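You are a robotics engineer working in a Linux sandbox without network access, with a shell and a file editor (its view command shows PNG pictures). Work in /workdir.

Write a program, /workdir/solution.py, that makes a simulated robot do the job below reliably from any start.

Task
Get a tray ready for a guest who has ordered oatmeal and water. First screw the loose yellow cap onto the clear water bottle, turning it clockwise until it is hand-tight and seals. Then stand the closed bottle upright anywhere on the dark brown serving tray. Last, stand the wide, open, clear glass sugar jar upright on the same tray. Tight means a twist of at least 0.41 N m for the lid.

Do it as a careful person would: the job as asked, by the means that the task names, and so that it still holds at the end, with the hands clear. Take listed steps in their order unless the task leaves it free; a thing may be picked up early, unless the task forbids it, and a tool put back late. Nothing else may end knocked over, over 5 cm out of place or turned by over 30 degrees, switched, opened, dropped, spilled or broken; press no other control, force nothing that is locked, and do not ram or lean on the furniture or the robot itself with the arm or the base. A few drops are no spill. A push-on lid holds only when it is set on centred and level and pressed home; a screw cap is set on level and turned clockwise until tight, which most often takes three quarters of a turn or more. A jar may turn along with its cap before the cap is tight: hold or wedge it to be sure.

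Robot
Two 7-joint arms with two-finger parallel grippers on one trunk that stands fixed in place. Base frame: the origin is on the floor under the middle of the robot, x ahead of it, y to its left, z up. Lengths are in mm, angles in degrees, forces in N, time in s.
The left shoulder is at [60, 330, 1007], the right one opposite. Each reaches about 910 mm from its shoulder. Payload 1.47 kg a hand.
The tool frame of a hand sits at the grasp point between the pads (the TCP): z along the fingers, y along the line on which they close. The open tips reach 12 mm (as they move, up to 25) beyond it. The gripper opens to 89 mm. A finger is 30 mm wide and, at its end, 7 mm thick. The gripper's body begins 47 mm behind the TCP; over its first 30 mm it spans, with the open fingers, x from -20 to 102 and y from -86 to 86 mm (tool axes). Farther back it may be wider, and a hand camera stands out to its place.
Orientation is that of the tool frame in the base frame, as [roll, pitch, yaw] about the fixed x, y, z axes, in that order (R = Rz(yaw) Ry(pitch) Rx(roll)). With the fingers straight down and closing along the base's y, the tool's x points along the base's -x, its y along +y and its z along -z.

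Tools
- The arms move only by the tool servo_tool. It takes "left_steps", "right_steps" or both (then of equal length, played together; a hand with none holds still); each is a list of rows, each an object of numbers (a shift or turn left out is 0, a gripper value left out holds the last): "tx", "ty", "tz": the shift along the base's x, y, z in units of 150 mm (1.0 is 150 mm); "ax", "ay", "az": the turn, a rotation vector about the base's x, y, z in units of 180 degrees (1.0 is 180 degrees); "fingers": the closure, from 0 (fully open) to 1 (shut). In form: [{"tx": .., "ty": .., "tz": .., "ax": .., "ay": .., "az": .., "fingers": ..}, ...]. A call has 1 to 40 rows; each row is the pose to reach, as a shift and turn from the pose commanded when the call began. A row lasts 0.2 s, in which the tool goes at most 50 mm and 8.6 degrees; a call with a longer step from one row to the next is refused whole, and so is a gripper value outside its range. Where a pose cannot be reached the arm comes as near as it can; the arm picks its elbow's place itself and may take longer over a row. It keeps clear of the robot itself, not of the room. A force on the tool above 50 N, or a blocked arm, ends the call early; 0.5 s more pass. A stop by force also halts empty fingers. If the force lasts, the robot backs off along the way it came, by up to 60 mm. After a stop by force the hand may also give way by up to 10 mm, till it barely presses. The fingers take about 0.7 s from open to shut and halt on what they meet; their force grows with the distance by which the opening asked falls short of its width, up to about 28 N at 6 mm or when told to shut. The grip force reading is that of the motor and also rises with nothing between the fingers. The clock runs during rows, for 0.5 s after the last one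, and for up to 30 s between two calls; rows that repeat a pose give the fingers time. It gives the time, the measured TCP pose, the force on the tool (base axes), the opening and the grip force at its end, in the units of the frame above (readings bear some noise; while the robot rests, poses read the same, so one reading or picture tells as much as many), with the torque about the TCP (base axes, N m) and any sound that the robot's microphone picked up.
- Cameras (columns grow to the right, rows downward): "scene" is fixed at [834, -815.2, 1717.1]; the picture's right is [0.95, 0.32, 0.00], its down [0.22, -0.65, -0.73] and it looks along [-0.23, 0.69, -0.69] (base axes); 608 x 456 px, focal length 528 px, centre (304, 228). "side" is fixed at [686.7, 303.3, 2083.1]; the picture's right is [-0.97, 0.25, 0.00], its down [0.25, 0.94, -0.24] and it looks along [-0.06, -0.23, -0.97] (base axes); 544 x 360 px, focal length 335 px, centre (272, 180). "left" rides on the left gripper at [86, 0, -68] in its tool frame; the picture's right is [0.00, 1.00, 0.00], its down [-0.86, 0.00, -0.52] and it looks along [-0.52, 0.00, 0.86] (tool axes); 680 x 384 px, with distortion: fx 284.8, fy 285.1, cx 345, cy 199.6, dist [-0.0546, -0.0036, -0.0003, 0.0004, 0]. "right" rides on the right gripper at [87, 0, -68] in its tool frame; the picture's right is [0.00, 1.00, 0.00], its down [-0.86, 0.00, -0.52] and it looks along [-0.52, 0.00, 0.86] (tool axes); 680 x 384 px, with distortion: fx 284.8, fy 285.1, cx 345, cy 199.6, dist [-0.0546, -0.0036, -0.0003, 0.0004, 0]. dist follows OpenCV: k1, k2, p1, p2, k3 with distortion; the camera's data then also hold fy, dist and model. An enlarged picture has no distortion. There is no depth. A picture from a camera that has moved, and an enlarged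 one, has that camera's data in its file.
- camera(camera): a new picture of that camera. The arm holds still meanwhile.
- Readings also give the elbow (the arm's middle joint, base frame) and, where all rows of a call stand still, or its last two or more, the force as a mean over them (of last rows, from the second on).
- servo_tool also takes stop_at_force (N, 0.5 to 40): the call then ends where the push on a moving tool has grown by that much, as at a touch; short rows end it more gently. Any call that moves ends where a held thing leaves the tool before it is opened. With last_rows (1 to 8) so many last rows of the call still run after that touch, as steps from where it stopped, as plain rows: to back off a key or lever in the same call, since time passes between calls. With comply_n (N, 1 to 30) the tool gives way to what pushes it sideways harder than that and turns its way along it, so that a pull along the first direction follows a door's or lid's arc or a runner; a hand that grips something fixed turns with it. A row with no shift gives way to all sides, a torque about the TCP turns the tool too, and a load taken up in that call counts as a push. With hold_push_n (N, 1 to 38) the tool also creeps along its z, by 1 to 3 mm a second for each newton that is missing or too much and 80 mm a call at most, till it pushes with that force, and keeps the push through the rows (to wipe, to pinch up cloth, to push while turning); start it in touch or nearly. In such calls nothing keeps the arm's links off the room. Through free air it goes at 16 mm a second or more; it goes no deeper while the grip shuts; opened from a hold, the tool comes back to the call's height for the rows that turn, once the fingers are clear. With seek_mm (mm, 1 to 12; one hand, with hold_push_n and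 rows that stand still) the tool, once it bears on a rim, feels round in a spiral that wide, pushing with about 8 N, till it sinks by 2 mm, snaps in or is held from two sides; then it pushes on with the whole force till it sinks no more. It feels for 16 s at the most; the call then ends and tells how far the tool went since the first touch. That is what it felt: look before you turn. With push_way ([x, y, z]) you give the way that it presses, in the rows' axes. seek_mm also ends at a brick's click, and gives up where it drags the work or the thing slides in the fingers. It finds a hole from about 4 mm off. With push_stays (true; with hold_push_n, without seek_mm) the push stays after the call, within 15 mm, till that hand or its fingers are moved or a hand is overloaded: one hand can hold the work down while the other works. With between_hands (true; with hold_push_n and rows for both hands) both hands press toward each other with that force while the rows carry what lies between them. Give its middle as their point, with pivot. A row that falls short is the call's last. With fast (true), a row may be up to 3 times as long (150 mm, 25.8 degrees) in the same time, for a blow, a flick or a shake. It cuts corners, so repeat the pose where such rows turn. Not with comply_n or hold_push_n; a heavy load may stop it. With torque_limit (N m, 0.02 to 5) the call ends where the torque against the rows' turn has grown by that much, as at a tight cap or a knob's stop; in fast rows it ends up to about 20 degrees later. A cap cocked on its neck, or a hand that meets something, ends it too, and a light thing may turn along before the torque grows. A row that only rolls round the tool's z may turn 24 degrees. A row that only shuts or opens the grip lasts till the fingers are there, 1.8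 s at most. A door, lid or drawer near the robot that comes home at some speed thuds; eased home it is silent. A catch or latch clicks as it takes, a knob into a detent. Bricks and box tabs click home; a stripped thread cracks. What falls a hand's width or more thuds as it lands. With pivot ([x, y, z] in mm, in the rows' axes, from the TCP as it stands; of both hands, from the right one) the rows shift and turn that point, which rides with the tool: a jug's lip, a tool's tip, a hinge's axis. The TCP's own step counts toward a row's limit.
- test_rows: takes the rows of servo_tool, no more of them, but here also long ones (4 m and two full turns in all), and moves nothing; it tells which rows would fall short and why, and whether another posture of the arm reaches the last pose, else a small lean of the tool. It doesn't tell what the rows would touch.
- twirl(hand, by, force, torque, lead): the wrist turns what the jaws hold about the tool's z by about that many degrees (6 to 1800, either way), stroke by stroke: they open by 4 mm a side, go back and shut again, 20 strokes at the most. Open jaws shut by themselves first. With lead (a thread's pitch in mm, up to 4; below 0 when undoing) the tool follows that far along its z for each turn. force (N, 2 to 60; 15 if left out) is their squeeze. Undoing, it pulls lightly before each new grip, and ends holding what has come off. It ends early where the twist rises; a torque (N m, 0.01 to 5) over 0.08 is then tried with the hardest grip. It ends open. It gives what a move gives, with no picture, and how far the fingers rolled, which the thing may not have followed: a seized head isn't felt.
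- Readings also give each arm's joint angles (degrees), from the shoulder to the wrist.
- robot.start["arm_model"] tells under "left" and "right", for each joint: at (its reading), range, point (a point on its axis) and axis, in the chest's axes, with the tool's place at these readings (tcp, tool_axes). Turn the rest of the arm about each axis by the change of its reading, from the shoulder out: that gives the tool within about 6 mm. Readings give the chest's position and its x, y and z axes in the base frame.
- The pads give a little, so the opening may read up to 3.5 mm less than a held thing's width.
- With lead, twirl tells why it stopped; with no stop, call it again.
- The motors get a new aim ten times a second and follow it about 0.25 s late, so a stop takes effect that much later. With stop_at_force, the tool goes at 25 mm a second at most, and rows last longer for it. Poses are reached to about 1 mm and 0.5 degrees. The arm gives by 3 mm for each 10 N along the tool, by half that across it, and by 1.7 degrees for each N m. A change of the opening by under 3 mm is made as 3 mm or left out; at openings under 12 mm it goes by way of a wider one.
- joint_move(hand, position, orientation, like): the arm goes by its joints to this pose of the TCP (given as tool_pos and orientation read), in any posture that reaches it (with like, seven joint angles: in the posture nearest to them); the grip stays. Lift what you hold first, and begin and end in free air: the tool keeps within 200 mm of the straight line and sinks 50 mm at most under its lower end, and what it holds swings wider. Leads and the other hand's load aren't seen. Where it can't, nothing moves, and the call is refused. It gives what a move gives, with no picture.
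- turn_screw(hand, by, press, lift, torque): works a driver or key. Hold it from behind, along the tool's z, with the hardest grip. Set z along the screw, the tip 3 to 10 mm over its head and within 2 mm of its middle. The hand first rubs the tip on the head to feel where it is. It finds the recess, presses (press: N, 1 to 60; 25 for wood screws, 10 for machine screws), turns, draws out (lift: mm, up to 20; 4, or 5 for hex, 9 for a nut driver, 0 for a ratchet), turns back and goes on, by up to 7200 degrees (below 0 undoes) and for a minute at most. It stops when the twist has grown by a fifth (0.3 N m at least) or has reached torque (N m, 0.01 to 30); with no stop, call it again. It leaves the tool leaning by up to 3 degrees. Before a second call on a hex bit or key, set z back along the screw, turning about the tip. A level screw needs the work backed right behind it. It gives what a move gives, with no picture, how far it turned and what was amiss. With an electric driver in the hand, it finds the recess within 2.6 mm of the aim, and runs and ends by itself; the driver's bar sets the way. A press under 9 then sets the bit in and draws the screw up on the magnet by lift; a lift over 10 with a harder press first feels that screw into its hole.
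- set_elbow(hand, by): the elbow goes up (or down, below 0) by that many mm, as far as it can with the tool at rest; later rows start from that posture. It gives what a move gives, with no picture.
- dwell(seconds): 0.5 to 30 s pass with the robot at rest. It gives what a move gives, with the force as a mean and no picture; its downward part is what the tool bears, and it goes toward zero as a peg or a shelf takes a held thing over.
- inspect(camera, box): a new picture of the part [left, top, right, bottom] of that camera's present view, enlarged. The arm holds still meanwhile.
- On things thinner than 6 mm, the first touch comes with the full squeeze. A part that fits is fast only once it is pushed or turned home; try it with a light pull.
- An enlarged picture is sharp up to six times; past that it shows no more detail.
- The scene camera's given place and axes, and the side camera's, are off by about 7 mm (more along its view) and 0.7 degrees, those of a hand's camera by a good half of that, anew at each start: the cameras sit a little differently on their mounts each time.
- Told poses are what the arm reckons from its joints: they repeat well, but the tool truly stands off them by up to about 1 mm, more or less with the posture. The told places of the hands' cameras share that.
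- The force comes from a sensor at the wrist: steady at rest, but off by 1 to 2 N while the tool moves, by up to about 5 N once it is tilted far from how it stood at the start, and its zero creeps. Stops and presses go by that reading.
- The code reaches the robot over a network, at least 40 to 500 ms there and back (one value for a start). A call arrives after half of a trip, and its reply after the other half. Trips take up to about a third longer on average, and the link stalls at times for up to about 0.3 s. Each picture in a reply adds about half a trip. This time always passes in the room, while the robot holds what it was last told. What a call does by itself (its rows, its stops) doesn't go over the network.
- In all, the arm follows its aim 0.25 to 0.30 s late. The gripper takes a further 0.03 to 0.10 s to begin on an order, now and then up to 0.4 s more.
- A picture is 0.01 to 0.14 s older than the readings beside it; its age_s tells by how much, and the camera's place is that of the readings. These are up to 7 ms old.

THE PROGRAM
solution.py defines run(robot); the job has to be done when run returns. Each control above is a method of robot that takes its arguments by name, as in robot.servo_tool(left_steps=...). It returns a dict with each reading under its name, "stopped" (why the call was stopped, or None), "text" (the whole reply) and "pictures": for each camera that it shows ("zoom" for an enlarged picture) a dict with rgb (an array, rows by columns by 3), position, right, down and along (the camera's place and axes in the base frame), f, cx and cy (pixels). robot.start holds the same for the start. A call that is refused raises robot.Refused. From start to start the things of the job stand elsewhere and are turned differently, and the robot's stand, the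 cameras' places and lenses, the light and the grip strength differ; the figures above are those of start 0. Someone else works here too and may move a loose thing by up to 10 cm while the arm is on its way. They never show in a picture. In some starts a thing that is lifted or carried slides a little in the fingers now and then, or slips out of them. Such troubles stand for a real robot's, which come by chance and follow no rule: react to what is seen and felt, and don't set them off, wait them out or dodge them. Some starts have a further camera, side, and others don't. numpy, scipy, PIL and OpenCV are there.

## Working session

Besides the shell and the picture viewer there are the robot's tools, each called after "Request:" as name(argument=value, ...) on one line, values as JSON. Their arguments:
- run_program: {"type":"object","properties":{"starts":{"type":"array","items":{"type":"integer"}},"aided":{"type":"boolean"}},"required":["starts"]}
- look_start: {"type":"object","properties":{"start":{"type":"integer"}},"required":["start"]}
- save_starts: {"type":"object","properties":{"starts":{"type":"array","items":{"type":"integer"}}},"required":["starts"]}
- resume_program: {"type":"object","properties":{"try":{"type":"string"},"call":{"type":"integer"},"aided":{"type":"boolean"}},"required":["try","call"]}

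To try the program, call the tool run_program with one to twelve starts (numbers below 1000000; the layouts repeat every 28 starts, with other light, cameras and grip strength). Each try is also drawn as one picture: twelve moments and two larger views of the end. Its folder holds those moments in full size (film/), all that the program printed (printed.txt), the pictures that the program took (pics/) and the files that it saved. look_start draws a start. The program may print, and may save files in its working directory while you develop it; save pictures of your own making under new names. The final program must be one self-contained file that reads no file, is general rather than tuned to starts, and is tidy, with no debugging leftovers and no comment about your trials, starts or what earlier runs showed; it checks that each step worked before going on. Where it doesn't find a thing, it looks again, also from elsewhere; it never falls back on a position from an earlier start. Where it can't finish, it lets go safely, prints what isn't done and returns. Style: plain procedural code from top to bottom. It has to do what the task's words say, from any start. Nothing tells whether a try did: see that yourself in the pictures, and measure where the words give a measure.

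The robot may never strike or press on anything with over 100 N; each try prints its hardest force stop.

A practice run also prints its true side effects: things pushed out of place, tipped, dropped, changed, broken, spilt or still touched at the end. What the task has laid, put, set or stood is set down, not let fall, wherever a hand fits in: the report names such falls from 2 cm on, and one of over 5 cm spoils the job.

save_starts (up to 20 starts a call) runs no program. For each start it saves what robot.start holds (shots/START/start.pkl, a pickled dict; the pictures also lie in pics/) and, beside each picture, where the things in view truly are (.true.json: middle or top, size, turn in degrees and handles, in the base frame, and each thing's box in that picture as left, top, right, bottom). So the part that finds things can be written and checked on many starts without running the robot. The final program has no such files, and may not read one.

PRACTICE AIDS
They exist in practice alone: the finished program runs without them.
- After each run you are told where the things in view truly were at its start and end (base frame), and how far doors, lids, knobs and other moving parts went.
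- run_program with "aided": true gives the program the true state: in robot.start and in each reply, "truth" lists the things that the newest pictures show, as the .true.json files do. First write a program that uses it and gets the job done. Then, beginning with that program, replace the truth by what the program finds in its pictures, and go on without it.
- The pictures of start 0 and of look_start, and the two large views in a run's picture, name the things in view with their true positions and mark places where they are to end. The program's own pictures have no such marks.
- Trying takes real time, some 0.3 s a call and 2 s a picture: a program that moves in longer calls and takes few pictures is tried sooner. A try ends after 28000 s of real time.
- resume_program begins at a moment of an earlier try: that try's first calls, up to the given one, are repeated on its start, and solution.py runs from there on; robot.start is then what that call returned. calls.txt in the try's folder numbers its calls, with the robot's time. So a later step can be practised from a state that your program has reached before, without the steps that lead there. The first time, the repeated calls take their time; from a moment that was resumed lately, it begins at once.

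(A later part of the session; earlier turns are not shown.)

Request:
run_program(starts=[1009,1040,1071,1102,1131,1161,1191,1223,1253,1283,1313,1343])

```text
start 1009: the program ran to its end; ended at 394 s after 246 calls; force stops 0; side effects: none; picture: runs/033_start1009/film.png
truly, at the start (base frame, mm): water bottle middle [545.0, -179.0, 968.0], turned -102.0 degrees; serving tray middle [668.0, 264.0, 871.0], turned -91.0 degrees; brown sugar jar middle [773.0, -391.0, 987.0], turned -105.0 degrees; lid middle [561.0, -114.0, 868.0], turned 179.0 degrees
truly, at the end (base frame, mm): water bottle middle [670.0, 357.0, 976.0], turned -52.0 degrees; serving tray middle [668.0, 264.0, 871.0], turned -91.0 degrees; brown sugar jar middle [671.0, 196.0, 925.0], turned -52.0 degrees; lid middle [670.0, 357.0, 1080.0], turned -44.0 degrees; foam bowl middle [755.0, -198.0, 1038.0], turned -6.0 degrees; fruit rings knob middle [919.0, 396.0, 1077.0], turned to 0.0 degrees (shut 0.0, open 360.0); foam bowl middle [754.0, -198.0, 1031.0], turned -6.0 degrees; berry flakes knob middle [916.0, 231.0, 1077.0], turned to 0.0 degrees (shut 0.0, open 360.0); foam bowl middle [754.0, -198.0, 1025.0], turned -6.0 degrees; foam bowl middle [754.0, -198.0, 1018.0], turned -6.0 degrees; foam bowl middle [754.0, -198.0, 1012.0], turned -6.0 degrees; foam bowl middle [754.0, -198.0, 1005.0], turned -6.0 degrees; foam bowl middle [754.0, -198.0, 999.0], turned -6.0 degrees; apple middle [702.0, 698.0, 1120.0], turned -148.0 degrees; foam bowl middle [754.0, -198.0, 993.0], turned -6.0 degrees; foam bowl middle [754.0, -198.0, 986.0], turned -6.0 degrees
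truly, parts that move: fruit rings knob turns from 0 (shut) to 360 (open) degrees: 0 at the start, 0 to 0 on the way, 0 at the end; berry flakes knob turns from 0 (shut) to 360 (open) degrees: 0 at the start, 0 to 0 on the way, 0 at the end; raisin flakes knob turns from 0 (shut) to 360 (open) degrees: 0 at the start, 0 to 0 on the way, 0 at the end
The cap is tight: it bears 0.65 N m.
Done: the closed bottle and the jar stand on the tray.

start 1040: the program ran to its end; ended at 402 s after 217 calls; force stops 0; side effects: none; picture: runs/033_start1040/film.png
truly, at the start (base frame, mm): water bottle middle [731.0, -69.0, 974.0], turned -126.0 degrees; serving tray middle [741.0, 361.0, 876.0], turned -79.0 degrees; brown sugar jar middle [697.0, -487.0, 992.0], turned -179.0 degrees; lid middle [581.0, -145.0, 874.0], turned 175.0 degrees; foam bowl middle [769.0, -241.0, 1043.0], turned -10.0 degrees
truly, at the end (base frame, mm): water bottle middle [726.0, 453.0, 982.0], turned -94.0 degrees; serving tray middle [741.0, 361.0, 876.0], turned -79.0 degrees; brown sugar jar middle [759.0, 297.0, 930.0], turned -119.0 degrees; lid middle [726.0, 453.0, 1085.0], turned -44.0 degrees; foam bowl middle [769.0, -241.0, 1043.0], turned -10.0 degrees; foam bowl middle [769.0, -241.0, 1037.0], turned -10.0 degrees; foam bowl middle [769.0, -241.0, 1030.0], turned -10.0 degrees; foam bowl middle [769.0, -241.0, 1024.0], turned -10.0 degrees; foam bowl middle [769.0, -241.0, 1017.0], turned -10.0 degrees; apple middle [774.0, 656.0, 1126.0], turned -152.0 degrees; fruit rings knob middle [972.0, 342.0, 1082.0], turned to 0.0 degrees (shut 0.0, open 360.0); foam bowl middle [769.0, -241.0, 1011.0], turned -10.0 degrees; foam bowl middle [769.0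, -241.0, 1004.0], turned -10.0 degrees; foam bowl middle [769.0, -241.0, 998.0], turned -10.0 degrees; foam bowl middle [769.0, -241.0, 992.0], turned -10.0 degrees; foam bowl middle [769.0, -241.0, 985.0], turned -10.0 degrees
truly, parts that move: fruit rings knob turns from 0 (shut) to 360 (open) degrees: 0 at the start, 0 to 0 on the way, 0 at the end; berry flakes knob turns from 0 (shut) to 360 (open) degrees: 0 at the start, 0 to 0 on the way, 0 at the end; raisin flakes knob turns from 0 (shut) to 360 (open) degrees: 0 at the start, 0 to 0 on the way, 0 at the end; oatmeal kettle lid turns from 0 (shut) to 100 (open) degrees: -0 at the start, -0 to -0 on the way, -0 at the end; oatmeal kettle dial turns from 0 (shut) to 140 (open) degrees: 70 at the start, 70 to 70 on the way, 70 at the end
The cap is tight: it bears 0.68 N m.
Done: the closed bottle and the jar stand on the tray.

start 1071: the program ran to its end; ended at 475 s after 312 calls; force stops 0; side effects: none; picture: runs/033_start1071/film.png
truly, at the start (base frame, mm): water bottle middle [554.0, 10.0, 977.0], turned 90.0 degrees; serving tray middle [630.0, 348.0, 880.0], turned 87.0 degrees; brown sugar jar middle [785.0, -400.0, 996.0], turned -74.0 degrees; lid middle [581.0, -75.0, 877.0], turned 180.0 degrees; foam bowl middle [775.0, -156.0, 1047.0], turned -6.0 degrees
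truly, at the end (base frame, mm): water bottle middle [638.0, 444.0, 985.0], turned 155.0 degrees; serving tray middle [630.0, 348.0, 880.0], turned 87.0 degrees; brown sugar jar middle [633.0, 285.0, 934.0], turned -33.0 degrees; lid middle [638.0, 444.0, 1089.0], turned -26.0 degrees; berry flakes knob middle [932.0, 275.0, 1086.0], turned to 0.0 degrees (shut 0.0, open 360.0); fruit rings knob middle [933.0, 440.0, 1086.0], turned to 0.0 degrees (shut 0.0, open 360.0); foam bowl middle [775.0, -156.0, 1047.0], turned -6.0 degrees; foam bowl middle [775.0, -156.0, 1040.0], turned -6.0 degrees; foam bowl middle [775.0, -156.0, 1034.0], turned -6.0 degrees; foam bowl middle [775.0, -156.0, 1027.0], turned -6.0 degrees; foam bowl middle [775.0, -156.0, 1021.0], turned -6.0 degrees; foam bowl middle [775.0, -156.0, 1014.0], turned -6.0 degrees; oatmeal kettle lid middle [846.0, -737.0, 1205.0], turned to -0.0 degrees (shut 0.0, open 100.0); foam bowl middle [775.0, -156.0, 1008.0], turned -6.0 degrees; bowl riser middle [775.0, -256.0, 906.0], turned -90.0 degrees; foam bowl middle [775.0, -156.0, 1002.0], turned -6.0 degrees
truly, parts that move: berry flakes knob turns from 0 (shut) to 360 (open) degrees: 0 at the start, 0 to 0 on the way, 0 at the end; fruit rings knob turns from 0 (shut) to 360 (open) degrees: 0 at the start, 0 to 0 on the way, 0 at the end; raisin flakes knob turns from 0 (shut) to 360 (open) degrees: 0 at the start, 0 to 0 on the way, 0 at the end; oatmeal kettle lid turns from 0 (shut) to 100 (open) degrees: -0 at the start, -0 to -0 on the way, -0 at the end; oatmeal kettle dial turns from 0 (shut) to 140 (open) degrees: 70 at the start, 70 to 70 on the way, 70 at the end
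The open bottle slipped or touched something on its way.
The cap slipped or touched something on its way.
The cap is tight: it bears 0.69 N m.
Done: the closed bottle and the jar stand on the tray.

start 1102: the program ran to its end; ended at 355 s after 214 calls; force stops 0; side effects: none; picture: runs/033_start1102/film.png
truly, at the start (base frame, mm): water bottle middle [698.0, 29.0, 973.0], turned -62.0 degrees; serving tray middle [648.0, 369.0, 875.0], turned -93.0 degrees; brown sugar jar middle [717.0, -363.0, 991.0], turned 132.0 degrees; lid middle [546.0, -82.0, 873.0], turned 178.0 degrees
truly, at the end (base frame, mm): water bottle middle [657.0, 466.0, 981.0], turned -25.0 degrees; serving tray middle [648.0, 369.0, 875.0], turned -93.0 degrees; brown sugar jar middle [651.0, 308.0, 929.0], turned -167.0 degrees; lid middle [657.0, 466.0, 1084.0], turned -38.0 degrees; berry flakes knob middle [904.0, 261.0, 1081.0], turned to 0.0 degrees (shut 0.0, open 360.0); fruit rings knob middle [909.0, 426.0, 1081.0], turned to 0.0 degrees (shut 0.0, open 360.0); foam bowl middle [739.0, -167.0, 1042.0], turned -7.0 degrees; foam bowl middle [739.0, -167.0, 1035.0], turned -7.0 degrees; foam bowl middle [739.0, -167.0, 1029.0], turned -7.0 degrees; foam bowl middle [739.0, -167.0, 1023.0], turned -7.0 degrees; foam bowl middle [739.0, -167.0, 1016.0], turned -7.0 degrees; foam bowl middle [739.0, -167.0, 1010.0], turned -7.0 degrees; foam bowl middle [739.0, -167.0, 1003.0], turned -7.0 degrees; bowl riser middle [736.0, -267.0, 901.0], turned -92.0 degrees; foam bowl middle [739.0, -167.0, 997.0], turned -7.0 degrees; oatmeal kettle lid middle [798.0, -749.0, 1200.0], turned to -0.0 degrees (shut 0.0, open 100.0)
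truly, parts that move: berry flakes knob turns from 0 (shut) to 360 (open) degrees: 0 at the start, 0 to 0 on the way, 0 at the end; fruit rings knob turns from 0 (shut) to 360 (open) degrees: 0 at the start, 0 to 0 on the way, 0 at the end; raisin flakes knob turns from 0 (shut) to 360 (open) degrees: 0 at the start, 0 to 0 on the way, 0 at the end; oatmeal kettle dial turns from 0 (shut) to 140 (open) degrees: 70 at the start, 70 to 70 on the way, 70 at the end; oatmeal kettle lid turns from 0 (shut) to 100 (open) degrees: -0 at the start, -0 to -0 on the way, -0 at the end
The cap is tight: it bears 0.62 N m.
Done: the closed bottle and the jar stand on the tray.

start 1131: the program ran to its end; ended at 400 s after 212 calls; force stops 0; side effects: none; picture: runs/033_start1131/film.png
truly, at the start (base frame, mm): water bottle middle [721.0, 16.0, 974.0], turned 43.0 degrees; serving tray middle [681.0, 254.0, 877.0], turned -176.0 degrees; brown sugar jar middle [739.0, -329.0, 993.0], turned 17.0 degrees; lid middle [555.0, -69.0, 874.0], turned 178.0 degrees; foam bowl middle [747.0, -156.0, 1044.0], turned -7.0 degrees; foam bowl middle [747.0, -156.0, 1037.0], turned -7.0 degrees; foam bowl middle [747.0, -156.0, 1031.0], turned -7.0 degrees; foam bowl middle [747.0, -156.0, 1024.0], turned -7.0 degrees; foam bowl middle [747.0, -156.0, 1018.0], turned -7.0 degrees; foam bowl middle [747.0, -156.0, 1012.0], turned -7.0 degrees; foam bowl middle [747.0, -156.0, 1005.0], turned -7.0 degrees; foam bowl middle [747.0, -156.0, 999.0], turned -7.0 degrees
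truly, at the end (base frame, mm): water bottle middle [777.0, 263.0, 982.0], turned 64.0 degrees; serving tray middle [681.0, 254.0, 877.0], turned -176.0 degrees; brown sugar jar middle [622.0, 249.0, 931.0], turned 72.0 degrees; lid middle [777.0, 263.0, 1086.0], turned -55.0 degrees; berry flakes knob middle [916.0, 271.0, 1083.0], turned to 0.0 degrees (shut 0.0, open 360.0); fruit rings knob middle [922.0, 435.0, 1083.0], turned to 0.0 degrees (shut 0.0, open 360.0); foam bowl middle [747.0, -156.0, 1044.0], turned -7.0 degrees; foam bowl middle [747.0, -156.0, 1037.0], turned -7.0 degrees; oatmeal kettle lid middle [800.0, -738.0, 1202.0], turned to -0.0 degrees (shut 0.0, open 100.0); foam bowl middle [747.0, -156.0, 1031.0], turned -7.0 degrees; foam bowl middle [747.0, -156.0, 1024.0], turned -7.0 degrees; foam bowl middle [747.0, -156.0, 1018.0], turned -7.0 degrees; foam bowl middle [747.0, -156.0, 1012.0], turned -7.0 degrees; bowl riser middle [743.0, -256.0, 903.0], turned -92.0 degrees; foam bowl middle [747.0, -156.0, 1005.0], turned -7.0 degrees; raisin flakes knob middle [910.0, 106.0, 1083.0], turned to 0.0 degrees (shut 0.0, open 360.0)
truly, parts that move: berry flakes knob turns from 0 (shut) to 360 (open) degrees: 0 at the start, 0 to 0 on the way, 0 at the end; fruit rings knob turns from 0 (shut) to 360 (open) degrees: 0 at the start, 0 to 0 on the way, 0 at the end; raisin flakes knob turns from 0 (shut) to 360 (open) degrees: 0 at the start, 0 to 0 on the way, 0 at the end; oatmeal kettle dial turns from 0 (shut) to 140 (open) degrees: 70 at the start, 70 to 70 on the way, 70 at the end; oatmeal kettle lid turns from 0 (shut) to 100 (open) degrees: -0 at the start, -0 to -0 on the way, -0 at the end
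The cap is tight: it bears 0.60 N m.
Done: the closed bottle and the jar stand on the tray.

start 1161: the program ran to its end; ended at 445 s after 279 calls; force stops 0; side effects: none; picture: runs/033_start1161/film.png
truly, at the start (base frame, mm): water bottle middle [626.0, 102.0, 975.0], turned -96.0 degrees; serving tray middle [657.0, 457.0, 878.0], turned 16.0 degrees; brown sugar jar middle [767.0, -291.0, 994.0], turned 96.0 degrees
truly, at the end (base frame, mm): water bottle middle [755.0, 487.0, 983.0], turned -62.0 degrees; serving tray middle [657.0, 457.0, 878.0], turned 16.0 degrees; brown sugar jar middle [605.0, 437.0, 932.0], turned 156.0 degrees; lid middle [755.0, 487.0, 1087.0], turned -38.0 degrees; berry flakes knob middle [914.0, 317.0, 1084.0], turned to 0.0 degrees (shut 0.0, open 360.0); fruit rings knob middle [899.0, 481.0, 1084.0], turned to 0.0 degrees (shut 0.0, open 360.0); foam bowl middle [799.0, -127.0, 1045.0], turned 0.0 degrees; foam bowl middle [799.0, -127.0, 1038.0], turned 0.0 degrees; oatmeal kettle lid middle [925.0, -698.0, 1203.0], turned to -0.0 degrees (shut 0.0, open 100.0); foam bowl middle [799.0, -127.0, 1032.0], turned 0.0 degrees; foam bowl middle [799.0, -127.0, 1025.0], turned 0.0 degrees; foam bowl middle [799.0, -127.0, 1019.0], turned 0.0 degrees; raisin flakes knob middle [929.0, 153.0, 1084.0], turned to 0.0 degrees (shut 0.0, open 360.0); foam bowl middle [799.0, -127.0, 1013.0], turned 0.0 degrees; bowl riser middle [808.0, -227.0, 904.0], turned -85.0 degrees; foam bowl middle [799.0, -127.0, 1006.0], turned 0.0 degrees
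truly, parts that move: berry flakes knob turns from 0 (shut) to 360 (open) degrees: 0 at the start, 0 to 0 on the way, 0 at the end; fruit rings knob turns from 0 (shut) to 360 (open) degrees: 0 at the start, 0 to 0 on the way, 0 at the end; raisin flakes knob turns from 0 (shut) to 360 (open) degrees: 0 at the start, 0 to 0 on the way, 0 at the end; oatmeal kettle dial turns from 0 (shut) to 140 (open) degrees: 70 at the start, 70 to 70 on the way, 70 at the end; oatmeal kettle lid turns from 0 (shut) to 100 (open) degrees: -0 at the start, -0 to -0 on the way, -0 at the end
The cap has left the fingers.
The cap is tight: it bears 0.59 N m.
Done: the closed bottle and the jar stand on the tray.

start 1191: the program ran to its end; ended at 362 s after 211 calls; force stops 0; side effects: none; picture: runs/033_start1191/film.png
truly, at the start (base frame, mm): water bottle middle [685.0, -17.0, 978.0], turned -156.0 degrees; serving tray middle [641.0, 297.0, 880.0], turned 1.0 degrees; brown sugar jar middle [757.0, -362.0, 996.0], turned 33.0 degrees
truly, at the end (base frame, mm): water bottle middle [736.0, 299.0, 986.0], turned -138.0 degrees; serving tray middle [641.0, 297.0, 880.0], turned 1.0 degrees; brown sugar jar middle [585.0, 294.0, 934.0], turned 88.0 degrees; lid middle [736.0, 299.0, 1089.0], turned -48.0 degrees; foam bowl middle [761.0, -181.0, 1047.0], turned -1.0 degrees; foam bowl middle [761.0, -181.0, 1041.0], turned -1.0 degrees; fruit rings knob middle [873.0, 425.0, 1086.0], turned to 0.0 degrees (shut 0.0, open 360.0); foam bowl middle [761.0, -181.0, 1034.0], turned -1.0 degrees; berry flakes knob middle [885.0, 261.0, 1086.0], turned to 0.0 degrees (shut 0.0, open 360.0); foam bowl middle [761.0, -181.0, 1028.0], turned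 -1.0 degrees; foam bowl middle [761.0, -181.0, 1021.0], turned -1.0 degrees; foam bowl middle [761.0, -181.0, 1015.0], turned -1.0 degrees; foam bowl middle [761.0, -181.0, 1008.0], turned -1.0 degrees; foam bowl middle [761.0, -181.0, 1002.0], turned -1.0 degrees; apple middle [630.0, 707.0, 1130.0], turned -143.0 degrees; foam bowl middle [761.0, -181.0, 996.0], turned -1.0 degrees
truly, parts that move: fruit rings knob turns from 0 (shut) to 360 (open) degrees: 0 at the start, 0 to 0 on the way, 0 at the end; berry flakes knob turns from 0 (shut) to 360 (open) degrees: 0 at the start, 0 to 0 on the way, 0 at the end; raisin flakes knob turns from 0 (shut) to 360 (open) degrees: 0 at the start, 0 to 0 on the way, 0 at the end
The cap is tight: it bears 0.65 N m.
Done: the closed bottle and the jar stand on the tray.

start 1223: the program ran to its end; ended at 424 s after 221 calls; force stops 0; side effects: none; picture: runs/033_start1223/film.png
truly, at the start (base frame, mm): water bottle middle [721.0, 154.0, 978.0], turned -109.0 degrees; serving tray middle [590.0, 499.0, 881.0], turned 105.0 degrees; brown sugar jar middle [727.0, -308.0, 997.0], turned -73.0 degrees
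truly, at the end (base frame, mm): water bottle middle [561.0, 591.0, 986.0], turned -67.0 degrees; serving tray middle [590.0, 499.0, 881.0], turned 105.0 degrees; brown sugar jar middle [607.0, 440.0, 935.0], turned -3.0 degrees; lid middle [561.0, 591.0, 1090.0], turned -79.0 degrees; berry flakes knob middle [856.0, 358.0, 1087.0], turned to 0.0 degrees (shut 0.0, open 360.0); oatmeal kettle lid middle [873.0, -657.0, 1206.0], turned to -0.0 degrees (shut 0.0, open 100.0); fruit rings knob middle [841.0, 522.0, 1087.0], turned to 0.0 degrees (shut 0.0, open 360.0); raisin flakes knob middle [872.0, 193.0, 1087.0], turned to 0.0 degrees (shut 0.0, open 360.0); oatmeal kettle dial middle [714.0, -672.0, 911.0], turned to 70.0 degrees (shut 0.0, open 140.0); foam bowl middle [744.0, -87.0, 1048.0], turned 0.0 degrees; foam bowl middle [744.0, -87.0, 1041.0], turned 0.0 degrees; foam bowl middle [744.0, -87.0, 1035.0], turned 0.0 degrees; bowl riser middle [753.0, -187.0, 907.0], turned -85.0 degrees; foam bowl middle [744.0, -87.0, 1028.0], turned 0.0 degrees
truly, parts that move: berry flakes knob turns from 0 (shut) to 360 (open) degrees: 0 at the start, 0 to 0 on the way, 0 at the end; fruit rings knob turns from 0 (shut) to 360 (open) degrees: 0 at the start, 0 to 0 on the way, 0 at the end; raisin flakes knob turns from 0 (shut) to 360 (open) degrees: 0 at the start, 0 to 0 on the way, 0 at the end; oatmeal kettle dial turns from 0 (shut) to 140 (open) degrees: 70 at the start, 70 to 70 on the way, 70 at the end; oatmeal kettle lid turns from 0 (shut) to 100 (open) degrees: -0 at the start, -0 to -0 on the way, -0 at the end
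The cap is tight: it bears 0.60 N m.
Done: the closed bottle and the jar stand on the tray.

start 1253: the program ran to its end; ended at 403 s after 216 calls; force stops 0; side effects: none; picture: runs/033_start1253/film.png
truly, at the start (base frame, mm): water bottle middle [593.0, 143.0, 964.0], turned 167.0 degrees; serving tray middle [677.0, 426.0, 866.0], turned -86.0 degrees; brown sugar jar middle [804.0, -368.0, 982.0], turned 154.0 degrees; lid middle [579.0, -69.0, 864.0], turned -177.0 degrees; foam bowl middle [777.0, -139.0, 1033.0], turned -3.0 degrees; foam bowl middle [777.0, -139.0, 1027.0], turned -3.0 degrees
truly, at the end (base frame, mm): water bottle middle [670.0, 525.0, 972.0], turned -156.0 degrees; serving tray middle [677.0, 426.0, 866.0], turned -86.0 degrees; brown sugar jar middle [684.0, 367.0, 920.0], turned -139.0 degrees; lid middle [670.0, 525.0, 1075.0], turned -31.0 degrees; berry flakes knob middle [909.0, 300.0, 1072.0], turned to 0.0 degrees (shut 0.0, open 360.0); fruit rings knob middle [901.0, 465.0, 1072.0], turned to 0.0 degrees (shut 0.0, open 360.0); foam bowl middle [777.0, -139.0, 1033.0], turned -3.0 degrees; foam bowl middle [777.0, -139.0, 1027.0], turned -3.0 degrees; foam bowl middle [777.0, -139.0, 1020.0], turned -3.0 degrees; foam bowl middle [777.0, -139.0, 1014.0], turned -3.0 degrees; raisin flakes knob middle [918.0, 135.0, 1072.0], turned to 0.0 degrees (shut 0.0, open 360.0); foam bowl middle [777.0, -139.0, 1007.0], turned -3.0 degrees; oatmeal kettle lid middle [881.0, -715.0, 1191.0], turned to -0.0 degrees (shut 0.0, open 100.0); foam bowl middle [777.0, -139.0, 1001.0], turned -3.0 degrees; bowl riser middle [782.0, -239.0, 892.0], turned -87.0 degrees; foam bowl middle [777.0, -139.0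, 995.0], turned -3.0 degrees
truly, parts that move: berry flakes knob turns from 0 (shut) to 360 (open) degrees: 0 at the start, 0 to 0 on the way, 0 at the end; fruit rings knob turns from 0 (shut) to 360 (open) degrees: 0 at the start, 0 to 0 on the way, 0 at the end; raisin flakes knob turns from 0 (shut) to 360 (open) degrees: 0 at the start, 0 to 0 on the way, 0 at the end; oatmeal kettle dial turns from 0 (shut) to 140 (open) degrees: 70 at the start, 70 to 70 on the way, 70 at the end; oatmeal kettle lid turns from 0 (shut) to 100 (open) degrees: -0 at the start, -0 to -0 on the way, -0 at the end
The cap is tight: it bears 0.60 N m.
Done: the closed bottle and the jar stand on the tray.

start 1283: the program ran to its end; ended at 437 s after 251 calls; force stops 0; side effects: none; picture: runs/033_start1283/film.png
truly, at the start (base frame, mm): water bottle middle [597.0, 69.0, 978.0], turned -72.0 degrees; serving tray middle [550.0, 491.0, 880.0], turned 100.0 degrees; brown sugar jar middle [754.0, -263.0, 996.0], turned 0.0 degrees; lid middle [528.0, -15.0, 878.0], turned -176.0 degrees; foam bowl middle [727.0, -82.0, 1047.0], turned -2.0 degrees; foam bowl middle [727.0, -82.0, 1041.0], turned -2.0 degrees; foam bowl middle [727.0, -82.0, 1034.0], turned -2.0 degrees; foam bowl middle [727.0, -82.0, 1028.0], turned -2.0 degrees; foam bowl middle [727.0, -82.0, 1021.0], turned -2.0 degrees; foam bowl middle [727.0, -82.0, 1015.0], turned -2.0 degrees; foam bowl middle [727.0, -82.0, 1009.0], turned -2.0 degrees; foam bowl middle [727.0, -82.0, 1002.0], turned -2.0 degrees; foam bowl middle [727.0, -82.0, 996.0], turned -2.0 degrees; foam bowl middle [727.0, -82.0, 989.0], turned -2.0 degrees; foam bowl middle [727.0, -82.0, 983.0], turned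 -2.0 degrees; foam bowl middle [727.0, -82.0, 977.0], turned -2.0 degrees
truly, at the end (base frame, mm): water bottle middle [530.0, 586.0, 986.0], turned -17.0 degrees; serving tray middle [550.0, 491.0, 880.0], turned 100.0 degrees; brown sugar jar middle [563.0, 431.0, 934.0], turned 66.0 degrees; lid middle [530.0, 586.0, 1089.0], turned -21.0 degrees; berry flakes knob middle [853.0, 359.0, 1086.0], turned to 0.0 degrees (shut 0.0, open 360.0); raisin flakes knob middle [864.0, 194.0, 1086.0], turned to 0.0 degrees (shut 0.0, open 360.0); fruit rings knob middle [842.0, 524.0, 1086.0], turned to 0.0 degrees (shut 0.0, open 360.0); oatmeal kettle dial middle [681.0, -666.0, 910.0], turned to 70.0 degrees (shut 0.0, open 140.0); foam bowl middle [727.0, -82.0, 1047.0], turned -2.0 degrees; foam bowl middle [727.0, -82.0, 1041.0], turned -2.0 degrees
truly, parts that move: berry flakes knob turns from 0 (shut) to 360 (open) degrees: 0 at the start, 0 to 0 on the way, 0 at the end; raisin flakes knob turns from 0 (shut) to 360 (open) degrees: 0 at the start, 0 to 0 on the way, 0 at the end; fruit rings knob turns from 0 (shut) to 360 (open) degrees: 0 at the start, 0 to 0 on the way, 0 at the end; oatmeal kettle dial turns from 0 (shut) to 140 (open) degrees: 70 at the start, 70 to 70 on the way, 70 at the end; oatmeal kettle lid turns from 0 (shut) to 100 (open) degrees: -0 at the start, -0 to -0 on the way, -0 at the end
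The cap is tight: it bears 0.64 N m.
Done: the closed bottle and the jar stand on the tray.

start 1313: the program ran to its end; ended at 461 s after 264 calls; force stops 0; side effects: none; picture: runs/033_start1313/film.png
truly, at the start (base frame, mm): water bottle middle [659.0, -258.0, 978.0], turned -42.0 degrees; serving tray middle [714.0, 423.0, 880.0], turned 101.0 degrees; brown sugar jar middle [889.0, -425.0, 996.0], turned -71.0 degrees
truly, at the end (base frame, mm): water bottle middle [698.0, 519.0, 986.0], turned 20.0 degrees; serving tray middle [714.0, 423.0, 880.0], turned 101.0 degrees; brown sugar jar middle [730.0, 362.0, 934.0], turned -12.0 degrees; lid middle [698.0, 519.0, 1089.0], turned -29.0 degrees; fruit rings knob middle [969.0, 410.0, 1086.0], turned to 0.0 degrees (shut 0.0, open 360.0); foam bowl middle [852.0, -195.0, 1047.0], turned -2.0 degrees; foam bowl middle [852.0, -195.0, 1041.0], turned -2.0 degrees; berry flakes knob middle [979.0, 245.0, 1086.0], turned to 0.0 degrees (shut 0.0, open 360.0); foam bowl middle [852.0, -195.0, 1034.0], turned -2.0 degrees; foam bowl middle [852.0, -195.0, 1028.0], turned -2.0 degrees; apple middle [728.0, 694.0, 1130.0], turned -144.0 degrees; foam bowl middle [852.0, -195.0, 1021.0], turned -2.0 degrees; foam bowl middle [852.0, -195.0, 1015.0], turned -2.0 degrees; foam bowl middle [852.0, -195.0, 1008.0], turned -2.0 degrees; foam bowl middle [852.0, -195.0, 1002.0], turned -2.0 degrees; foam bowl middle [852.0, -195.0, 996.0], turned -2.0 degrees
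truly, parts that move: fruit rings knob turns from 0 (shut) to 360 (open) degrees: 0 at the start, 0 to 0 on the way, 0 at the end; berry flakes knob turns from 0 (shut) to 360 (open) degrees: 0 at the start, 0 to 0 on the way, 0 at the end; raisin flakes knob turns from 0 (shut) to 360 (open) degrees: 0 at the start, 0 to 0 on the way, 0 at the end; oatmeal kettle dial turns from 0 (shut) to 140 (open) degrees: 70 at the start, 70 to 70 on the way, 70 at the end; oatmeal kettle lid turns from 0 (shut) to 100 (open) degrees: -0 at the start, -0 to -0 on the way, -0 at the end
The cap is tight: it bears 0.70 N m.
Done: the closed bottle and the jar stand on the tray.

start 1343: the program ran to its end; ended at 463 s after 253 calls; force stops 0; side effects: none; picture: runs/033_start1343/film.png
truly, at the start (base frame, mm): water bottle middle [586.0, 77.0, 975.0], turned -57.0 degrees; serving tray middle [640.0, 438.0, 877.0], turned -166.0 degrees; brown sugar jar middle [807.0, -258.0, 993.0], turned 134.0 degrees
truly, at the end (base frame, mm): water bottle middle [736.0, 460.0, 983.0], turned -20.0 degrees; serving tray middle [640.0, 438.0, 877.0], turned -166.0 degrees; brown sugar jar middle [585.0, 421.0, 931.0], turned -162.0 degrees; lid middle [736.0, 460.0, 1086.0], turned -42.0 degrees; oatmeal kettle lid middle [915.0, -632.0, 1202.0], turned to -0.0 degrees (shut 0.0, open 100.0); berry flakes knob middle [894.0, 383.0, 1083.0], turned to 0.0 degrees (shut 0.0, open 360.0); raisin flakes knob middle [910.0, 219.0, 1083.0], turned to 0.0 degrees (shut 0.0, open 360.0); oatmeal kettle dial middle [756.0, -648.0, 907.0], turned to 70.0 degrees (shut 0.0, open 140.0); fruit rings knob middle [877.0, 547.0, 1083.0], turned to 0.0 degrees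 (shut 0.0, open 360.0)
truly, parts that move: berry flakes knob turns from 0 (shut) to 360 (open) degrees: 0 at the start, 0 to 0 on the way, 0 at the end; raisin flakes knob turns from 0 (shut) to 360 (open) degrees: 0 at the start, 0 to 0 on the way, 0 at the end; fruit rings knob turns from 0 (shut) to 360 (open) degrees: 0 at the start, 0 to 0 on the way, 0 at the end; oatmeal kettle lid turns from 0 (shut) to 100 (open) degrees: -0 at the start, -0 to -0 on the way, -0 at the end; oatmeal kettle dial turns from 0 (shut) to 140 (open) degrees: 70 at the start, 70 to 70 on the way, 70 at the end
The cap is tight: it bears 0.56 N m.
Done: the closed bottle and the jar stand on the tray.
```

```bash
cd /workdir && cmp solution.py sol_033.py && echo same && wc -l solution.py && ls runs | tail -15 && ls runs/033_start1161 && cat runs/033_start1161/printed.txt && echo ---- && cat runs/033_start1071/printed.txt
```

```text
same
873 solution.py
032_start3
032_start39
032_start5
033_start1009
033_start1040
033_start1071
033_start1102
033_start1131
033_start1161
033_start1191
033_start1223
033_start1253
033_start1283
033_start1313
033_start1343
calls.txt
film
film.png
pics
printed.txt
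solution.py
The cap has left the fingers.
The cap is tight: it bears 0.59 N m.
Done: the closed bottle and the jar stand on the tray.
----
The open bottle slipped or touched something on its way.
The cap slipped or touched something on its way.
The cap is tight: it bears 0.69 N m.
Done: the closed bottle and the jar stand on the tray.
```

```bash
cd /workdir && sed -n 1,440p solution.py
```

```text
"""Screw the cap onto the water bottle, then stand the bottle and the sugar jar on the tray.

The right hand takes the cap from above and the left hand takes the bottle from the side. The jar
is wider than the jaws, so it is pinched by its wall; the right hand stands it on the bare lane
along the counter's front edge, and the left hand takes it from there to the tray.

Lengths are in mm, angles in degrees, forces in N. The place of a thing is the middle of its foot.
"""
from types import SimpleNamespace

import cv2
import numpy as np
from scipy import ndimage, optimize, stats
from scipy.spatial.transform import Rotation

UP = np.array([0.0, 0.0, 1.0])
LEVEL = np.array([1.0, 1.0, 0.0])
SHOULDER = {"left": np.array([60.0, 330.0, 0.0]), "right": np.array([60.0, -330.0, 0.0])}
PARKED = {"left": 400.0, "right": -440.0}    # y at which a hand is out of the other's way
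SCREW_REACH = 595.0                          # from the shoulder, with the fingers straight down

ROUGH_TOP = 865.0                            # the counter's height, until it has been measured
LOOKOUT = 365.0                              # height of a hand that looks down on the counter
CAP_LIFT, LOW_LIFT, RIM_LIFT = 10, 26, 38    # heights at which things are carried
GRASP_ROOM, PUSH_ROOM = 110.0, 155.0         # between cap and bottle, to take the cap and to push or pull it
RISER_ROOM, RISER_REACH = 45.0, 50.0         # to take the cap before the riser; the fingers' reach under it
TWIST = 0.55                                 # N m, with a margin over the 0.41 that seals
TIPS = 22.9                                  # how far the fingers reach beyond the TCP, opened for the cap
TRIES = 8

TRAY_HALF = np.array([200.0, 150.0])
TRAY_FLOOR, TRAY_RIM, RISER_TOP, NECK_TOP = 8.0, 13.5, 70.0, 213.0

# radius, low, high, bevel: the cylinder by which a thing is seen, and how much narrower its top is;
# reach: how far to each side of its outline colours are compared; sure: the least score that counts.
# grip: the TCP from the foot (ahead, to the right, up) and the fingers' tilt; standoff: what is
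# added to these where the approach begins; held: the openings at which the jaws hold the thing.
CAP = SimpleNamespace(name="cap", radius=15.5, low=0.0, high=13.0, bevel=1.8, reach=1.3, sure=0.42, body=16.0,
                      roll=-150, grip=(0, 0, 26, 0), standoff=(-30, 0, 250, 15), opening=48, held=(27, 36))
HELD_CAP = SimpleNamespace(**{**vars(CAP), "reach": 0.55, "sure": 0.35})
LOOSE_CAP = SimpleNamespace(**{**vars(CAP), "high": 31.0, "sure": 0.15, "roll": 0, "grip": (-12, 0, 25, 68)})
BOTTLE = SimpleNamespace(name="open bottle", radius=16.0, low=196.0, high=200.5, bevel=0.0, reach=1.3, sure=0.25,
                         body=32.0, roll=0, grip=(-2, 0, 100, 80), standoff=(-150, 0, 155, -15), opening=89,
                         held=(56, 68))
CLOSED = SimpleNamespace(**{**vars(BOTTLE), "name": "closed bottle", "radius": 15.0, "high": 215.3, "sure": 0.35})
JAR = SimpleNamespace(name="jar", radius=59.0, low=0.0, high=110.0, sure=0.48, body=60.0, roll=0,
                      grip=(0, 57, 88, 30), standoff=(-110, 0, 190, 0), opening=44, held=(2, 16))


# ---------------------------------------------------------------- pictures

def unit(v):
    return v / (np.linalg.norm(v, axis=-1, keepdims=True) + 1e-9)


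def apart(a, b):
    """Level distance between places."""
    return np.linalg.norm((a - b) * LEVEL, axis=-1)


def project(pic, points):
    """Pixels at which points of the base frame appear."""
    d = np.asarray(points, float) - pic["position"]
    depth = np.maximum(d @ pic["along"], 1.0)
    x, y = d @ pic["right"] / depth, d @ pic["down"] / depth
    k1, k2, p1, p2, k3 = pic.get("dist", np.zeros(5))
    r = np.minimum(x * x + y * y, 3.0)
    gain = 1 + k1 * r + k2 * r ** 2 + k3 * r ** 3
    u = x * gain + 2 * p1 * x * y + p2 * (r + 2 * x * x)
    v = y * gain + p1 * (r + 2 * y * y) + 2 * p2 * x * y
    return np.stack([pic["cx"] + pic["f"] * u, pic["cy"] + pic.get("fy", pic["f"]) * v], -1)


def sample(pic, image, points, outside=0.0):
    """Values of an image at a two-dimensional array of points."""
    pixels = np.clip(project(pic, points), -9, 9999).astype(np.float32)
    return cv2.remap(image, pixels, None, cv2.INTER_LINEAR, borderValue=(outside,) * 3)


def level_grid(centre, half, step):
    """Level grid of points round centre; rows run along x, columns along y."""
    xs, ys = (np.arange(-h, h + step / 2, step) for h in np.broadcast_to(half, 2))
    return np.stack(np.meshgrid(xs, ys, [0.0], indexing="ij"), -1)[:, :, 0] + centre


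def circle(radius, height, count):
    turn = np.arange(count) * 2 * np.pi / count
    return np.stack([radius * np.cos(turn), radius * np.sin(turn), np.full(count, float(height))], -1)


def climb(score, start, step):
    """The nearest peak of a score, and its height."""
    simplex = np.vstack([start, start + np.eye(len(start)) * step])
    found = optimize.minimize(lambda x: -score(x), start, method="Nelder-Mead",
                              options={"initial_simplex": simplex, "xatol": 0.03, "fatol": 1e-4})
    return found.x, -found.fun


def tints(pic):
    """Smoothed logarithms of a picture's red, green and blue."""
    return cv2.split(np.log(cv2.GaussianBlur(pic["rgb"].astype(np.float32), (0, 0), 0.7) + 15))


def yellowness(pic):
    """High on the cap and the neck's ring, near zero on wood, tray and counter."""
    red, green, blue = tints(pic)
    return np.clip(green - blue - 1.3 * np.abs(red - green), -0.05, 0.4)


def mount_error(pics, position, axes, width):
    """Shift of a hand camera on its mount (tool axes), from where its own fingertips appear."""
    light = np.max([p["rgb"].max(2) for p in pics], 0).astype(np.float32)
    light = np.minimum(light, 130)
    s = np.linspace(0.15, 0.85, 8)[:, None]
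    edges = [([15, 5.5, 12], [15, 1.5, 12], [0.7, 0, 0.7]),
             ([15, 0, 12], [-15, 0, 12], [0, -1, 0]),
             ([-15, 0, 12], [-15, 0, -15], [0, -1, 0])]
    points = np.vstack([(a + s * np.subtract(b, a) + [0, width / 2, 0]) * [1, side, 1]
                        for side in (1, -1) for a, b, _ in edges])
    outward = np.vstack([np.tile(out, (len(s), 1)) * [1, side, 1] for side in (1, -1) for _, _, out in edges])

    def contrast(shifts, reach):
        at = points - np.reshape(shifts, (-1, 1, 3))
        beside, on = (sample(pics[-1], light, position + (at + k * outward) @ axes.T) for k in (reach, -reach))
        return np.sqrt(np.maximum(beside - on, 0)).mean(1)

    shifts = np.mgrid[-15:16:1.5, -15:16:1.5, -18:19:1.5].reshape(3, -1).T
    return climb(lambda x: contrast(x, 0.6)[0], shifts[contrast(shifts, 1.2).argmax()], 0.7)[0]


def yellow_score(thing, pic):
    """Score for feet of a thing with an upright yellow cylinder: yellow within its outline, none beyond."""
    image, reach = yellowness(pic), thing.reach
    spokes = circle(1.0, 0.0, 24)
    top, bottom = circle(thing.radius - thing.bevel, thing.high, 24), circle(thing.radius, thing.low, 24)
    levels = np.tile(np.linspace(thing.low, thing.high, 5)[1:4], 2)[:, None]

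    def score(feet):
        feet = np.reshape(feet, (-1, 1, 3))
        rays = feet + thing.radius * spokes + UP * (thing.low + thing.high) / 2 - pic["position"]
        far = (rays * spokes).sum(-1, keepdims=True) > 0
        sides = unit(np.cross(UP, feet - pic["position"])) * np.repeat([1, -1], 3)[:, None]
        points = feet + np.hstack([np.where(far, top, bottom), thing.radius * sides + UP * levels])
        outward = np.hstack([unit(np.cross(rays, np.cross(UP, spokes))), sides])
        inner, outer = (sample(pic, image, points + k * outward, np.nan) for k in (-reach, reach))
        if thing is BOTTLE:
            outer = np.maximum(outer, sample(pic, image, points - (5 + reach) * outward, np.nan))
        step = np.nan_to_num(inner - outer)
        return (step / (np.abs(step) + 0.15)).mean(1)
    return score


def patch_score(thing, pic):
    """Score for places of the cap, however it lies: yellow about its middle, and nowhere round it."""
    image = yellowness(pic)
    rings = np.vstack([circle(share * thing.radius, 10, 24) for share in (1.75, 0.9, 0.6, 0.3)])

    def score(feet):
        yellow = sample(pic, image, np.reshape(feet, (-1, 1, 3)) + rings)
        return yellow[:, 24:].mean(1) - yellow[:, :24].max(1)
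    return score


def glass_score(thing, pic):
    """Score for feet of the jar: edges run along its rim and round its bottom, but not outside the rim."""
    image = np.mean(tints(pic), 0)
    slope = cv2.Sobel(image, -1, 1, 0) + 1j * cv2.Sobel(image, -1, 0, 1)
    power = ndimage.gaussian_filter(np.abs(slope) ** 2, 1)
    grain = ndimage.gaussian_filter(slope ** 2, 1) / (power + np.percentile(power, 25) + 1e-6)
    grain = np.dstack([grain.real, grain.imag]).astype(np.float32)

    def outlined(feet, radius, height):
        points = np.reshape(feet, (-1, 1, 3)) + circle(radius, height, 48)
        pixels = project(pic, points) @ [1, 1j]
        course = np.angle(np.roll(pixels, 1, 1) - np.roll(pixels, -1, 1))
        return -(sample(pic, grain, points) @ [1, 1j] * np.exp(-2j * course)).real.mean(1)

    def score(feet):
        rim, outside = (outlined(feet, thing.radius + more, thing.high) for more in (-0.3, 8))
        return (rim + outlined(feet, thing.radius - 3.5, 3) - np.maximum(outside, 0)) / 2
    return score


def tray_score(pic, reach):
    """Score for poses (x, y, z, yaw) of the tray: dark within its rim, light beyond."""
    image = tints(pic)[0]
    along = np.linspace(-0.8, 0.8, 12)
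    normals = np.repeat([1, 1j, -1, -1j], len(along))
    square = normals * (1 + 1j * np.tile(along, 4))
    rim = square.real * TRAY_HALF[0] + 1j * square.imag * TRAY_HALF[1]

    def score(poses):
        poses = np.reshape(poses, (-1, 1, 4))
        sides = [(rim + k * normals) * np.exp(1j * np.radians(poses[..., 3])) for k in (-reach, reach)]
        inner, outer = (poses[..., :3] + np.dstack([s.real, s.imag, np.full(s.shape, TRAY_RIM)]) for s in sides)
        step = np.nan_to_num(sample(pic, image, outer, np.nan) - sample(pic, image, inner, np.nan))
        return np.clip((step - 0.1) / 0.6, 0, 1).mean(1)
    return score


def peaks(score, candidates, count=1):
    """The candidates with the highest scores, well apart from each other."""
    candidates = np.reshape(candidates, (-1, np.shape(candidates)[-1]))
    scores = np.concatenate([score(candidates[i:i + 4000]) for i in range(0, len(candidates), 4000)])
    found = []
    for _ in range(count):
        found.append(candidates[scores.argmax()])
        scores[np.linalg.norm(candidates - found[-1], axis=1) < 15] = -1
    return found


def score_of(thing, pic):
    return (glass_score if thing is JAR else patch_score if thing is LOOSE_CAP else yellow_score)(thing, pic)


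def hollow_up(pic, cap):
    """Whether the cap lies open side up: then its top is dark within a light rim."""
    rim, inside = sample(pic, tints(pic)[0], [cap + circle(radius, CAP.high, 24) for radius in (14, 10.5)])
    return np.median(rim - inside) > 0.18


def on_edge(pic, near):
    """Foot and axis of a cap that stands on its edge, seen from straight above; None where there is none."""
    grid = level_grid(near + UP * CAP.radius, 28, 0.5)
    patch = grid[sample(pic, yellowness(pic), grid) > 0.25]
    if not 0.7 < len(patch) * 0.5 ** 2 / (2 * CAP.radius * CAP.high) < 1.6:
        return None
    axis = np.r_[np.linalg.eigh(np.cov(patch[:, :2].T))[1][:, 0], 0]
    return patch.mean(0) - UP * CAP.radius, axis * np.sign(axis.sum())


def counter_edge(pics, height):
    """Slope and intercept of the counter's front edge, x against y, where its wooden side ends."""
    found = []
    for pic in pics:
        red, _, blue = tints(pic)
        grid = level_grid([540, pic["position"][1], height - 30], [180, 250], 2)[:, ::5]
        fall = ndimage.correlate1d(sample(pic, red - blue, grid), np.repeat([1, -1], 8), axis=0)
        found.extend(grid[fall.argmax(0), np.arange(grid.shape[1])])
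    x, y, _ = np.transpose(found)
    return tuple(stats.siegelslopes(x, y))


# ---------------------------------------------------------------- arms

def act(job, control, **arguments):
    """Use one of the robot's controls and keep its readings; gives why it was stopped, or None."""
    job.now.update(getattr(job.robot, control)(**arguments))
    return job.now["stopped"]


def pose(job, hand):
    axes = Rotation.from_euler("xyz", job.now[hand + "_orientation"], degrees=True).as_matrix()
    return np.array(job.now[hand + "_tool_pos"], float), axes


def bearing(hand, place):
    away = place - SHOULDER[hand]
    return np.degrees(np.arctan2(away[1], away[0]))


def aim(hand, place, tilt, roll=0.0):
    """Tool axes with the fingers tilted from straight down, away from the shoulder toward a place."""
    return Rotation.from_euler("ZYZ", [bearing(hand, place), 180 - tilt, 180 + roll], degrees=True).as_matrix()


def move(job, hand, position, axes=None, speed=160.0, **options):
    """Go in a straight line, with a soft start and end; gives why the move was stopped, or None."""
    start, start_axes = pose(job, hand)
    turn = np.zeros(3) if axes is None else np.degrees(Rotation.from_matrix(axes @ start_axes.T).as_rotvec())
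    seconds = max(np.linalg.norm(position - start), 4.5 * np.linalg.norm(turn)) / speed
    pace = np.convolve(np.ones(min(int(5 * seconds) + 1, 38)), np.ones(3))
    steps = np.outer(pace.cumsum() / pace.sum(), np.r_[(position - start) / 150, turn / 180])
    rows = [dict(zip(("tx", "ty", "tz", "ax", "ay", "az"), step)) for step in steps.tolist()]
    return act(job, "servo_tool", **{hand + "_steps": rows}, **options)


def lower(job, hand, by, speed=12.0):
    """Go down until something is touched; tells whether that happened."""
    return bool(move(job, hand, pose(job, hand)[0] - UP * by, speed=speed, stop_at_force=3.5))


def rise(job, hand, by):
    move(job, hand, pose(job, hand)[0] + UP * by, speed=40)


def set_opening(job, hand, opening):
    act(job, "servo_tool", **{hand + "_steps": [{"fingers": 1 - opening / 89}] * 3})


def holds(job, hand, thing):
    return thing.held[0] < job.now[hand + "_width"] < thing.held[1] and job.now[hand + "_finger_force"] > 5


def lookout(job, hand, place):
    """Pose high above a place, or as near to it as the arm reaches."""
    away = unit((place - SHOULDER[hand]) * LEVEL) * np.clip(apart(place, SHOULDER[hand]), 380, 670)
    return SHOULDER[hand] + away + UP * (job.top + LOOKOUT), aim(hand, place, 35)


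def go_above(job, hand, place):
    """Rise clear of everything and go above a place, with the elbow up and the camera looking down."""
    here = pose(job, hand)[0]
    for stop in [place] if here[2] > job.top + LOOKOUT - 50 else [here, place]:
        position, axes = lookout(job, hand, stop)
        swing = float(bearing(hand, position) * -np.sign(SHOULDER[hand][1]))
        try:
            stopped = act(job, "joint_move", hand=hand, position=position.tolist(), like=[swing, 0, 0, 100, 0, 45, 0],
                          orientation=Rotation.from_matrix(axes).as_euler("xyz", degrees=True).tolist())
        except job.robot.Refused:
            stopped = move(job, hand, position, axes)
        if stopped:
            raise RuntimeError(f"the {hand} arm was stopped: {stopped}")


def park(job, hand):
    go_above(job, hand, lane(job, PARKED[hand], 40))


# ---------------------------------------------------------------- the counter and what is on it

def lane(job, y, depth=None):
    """Places on the counter at y, by default in the middle of the bare lane along its front edge."""
    x = np.polyval(job.edge, y) + (job.lane if depth is None else depth)
    return np.stack(np.broadcast_arrays(x, y, job.top), -1)


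def behind_edge(job, places):
    return places[..., 0] - np.polyval(job.edge, places[..., 1])


def under_riser(job, place):
    """How far a place lies behind the riser's front edge; below zero, how far before it."""
    return behind_edge(job, place) - job.riser


def stooping_spot(job, place):
    """Where the right hand goes low to look or reach toward a place: as far out as the elbow bends."""
    forward = unit((place - SHOULDER["right"]) * LEVEL)
    return place - forward * min(behind_edge(job, place) + 30, apart(place, SHOULDER["right"]) - 450)


def within_tray(job, places):
    """How far places lie inside the tray's outline; below zero, how far outside."""
    local = (places - job.tray[:3]) @ Rotation.from_euler("z", job.tray[3], degrees=True).as_matrix()
    beyond = np.abs(local[..., :2]) - TRAY_HALF
    return -np.linalg.norm(np.maximum(beyond, 0), axis=-1) - np.minimum(beyond.max(-1), 0)


def on_ground(job, places):
    """Places brought to the height of the counter, or of the tray's floor."""
    return places * LEVEL + UP * (job.top + TRAY_FLOOR * (within_tray(job, places) > 0))[..., None]


def look(job, hand, box=None):
    """A picture from a hand's camera, or an enlarged part of it, with the camera's place corrected."""
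    if box is None:
        act(job, "camera", camera=hand)
    else:
        act(job, "inspect", camera=hand, box=box)
    pic = job.now["pictures"][hand if box is None else "zoom"]
    job.pic = {**pic, "position": pic["position"] + pose(job, hand)[1] @ job.mount[hand]}
    return job.pic


def examine(job, hand, pic, thing, foot, loose=0):
    """Enlarge the part of a picture where a thing should be; gives its foot, or None if it isn't there.

    With loose, the thing may be that much higher or lower, and its height is measured too."""
    heights = thing.low - 8 - loose, thing.high + 8 + loose
    pixels = project(pic, foot + np.vstack([circle(thing.radius + 22, height, 12) for height in heights]))
    first, last = np.clip([pixels.min(0), pixels.max(0)], 0, pic["rgb"].shape[1::-1]).astype(int)
    if (last - first).min() < 20:
        return None
    score = score_of(thing, look(job, hand, first.tolist() + last.tolist()))
    found = peaks(score, [level_grid(foot + UP * up, 14, 1) for up in range(-loose, loose + 1, 2)])[0]
    free = 3 if loose else 2
    found[:free], quality = climb(lambda x: score(np.r_[x, foot[free:]])[0], found[:free], 0.7)
    return found if quality > thing.sure else None


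def scan(job, hand, thing, y):
    """Look for a thing on the stretch of the counter about y; gives its foot, or None."""
    pic = look(job, hand)
    feet = on_ground(job, level_grid(lane(job, y, 170), [180, 340], 3 if thing is JAR else 2))
    if thing is JAR:
        feet = np.vstack([feet, feet + UP * RISER_TOP])
    for foot in peaks(score_of(thing, pic), feet, 3):
        found = examine(job, hand, pic, thing, foot)
        if found is not None:
            return found
    return None


def sweep(job, hand, thing, near):
    """Look for a thing from above, first near a place and then along the counter; gives its foot, or None."""
    for shift in ([0, 0, 0], [-50, 110, 0], [-50, -110, 0], [70, 220, 0], [70, -220, 0]):
        place = near + shift
        place[1] = np.clip(place[1], *((-130, 560) if hand == "left" else (-460, 90)))
        go_above(job, hand, lane(job, place[1], np.clip(behind_edge(job, place) - 90, -30, 150)))
        found = scan(job, hand, thing, place[1])
        if found is not None:
            return found
    return None


def search(job, hand, thing, near):
    found = sweep(job, hand, thing, near)
    if found is None:
        raise RuntimeError(f"the {thing.name} is not to be seen standing on the counter")
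    return found


def stoop(job, place):
    """Bring the right hand down by the counter's edge, with its fingers nearly level and toward a place."""
    spot = stooping_spot(job, place)
    go_above(job, "right", spot)
    move(job, "right", spot + UP * 65, grasp_pose("right", LOOSE_CAP, place)[1], speed=100)


def search_under_riser(job, bottle):
    """Find the cap from low down, at places clear of the bottle."""
    for place in lane(job, np.array([-280, -100, -440]), job.riser):
        if apart(stooping_spot(job, place), bottle) > PUSH_ROOM:
            stoop(job, place)
            found = scan(job, "right", CAP, place[1])
            if found is not None:
                return found
    raise RuntimeError("the cap is not to be seen on the counter or under the riser")


def find_cap(job, bottle):
    """Note where the cap is; gives its axis if it stands on its edge out on the lane, else None."""
    for _ in range(TRIES):
        seen = sweep(job, "right", LOOSE_CAP, job.cap)
        job.cap = search_under_riser(job, bottle) if seen is None else seen
        if under_riser(job, job.cap) > -RISER_ROOM:
            return None
        go_above(job, "right", job.cap)
        flat = examine(job, "right", look(job, "right"), CAP, job.cap)
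```

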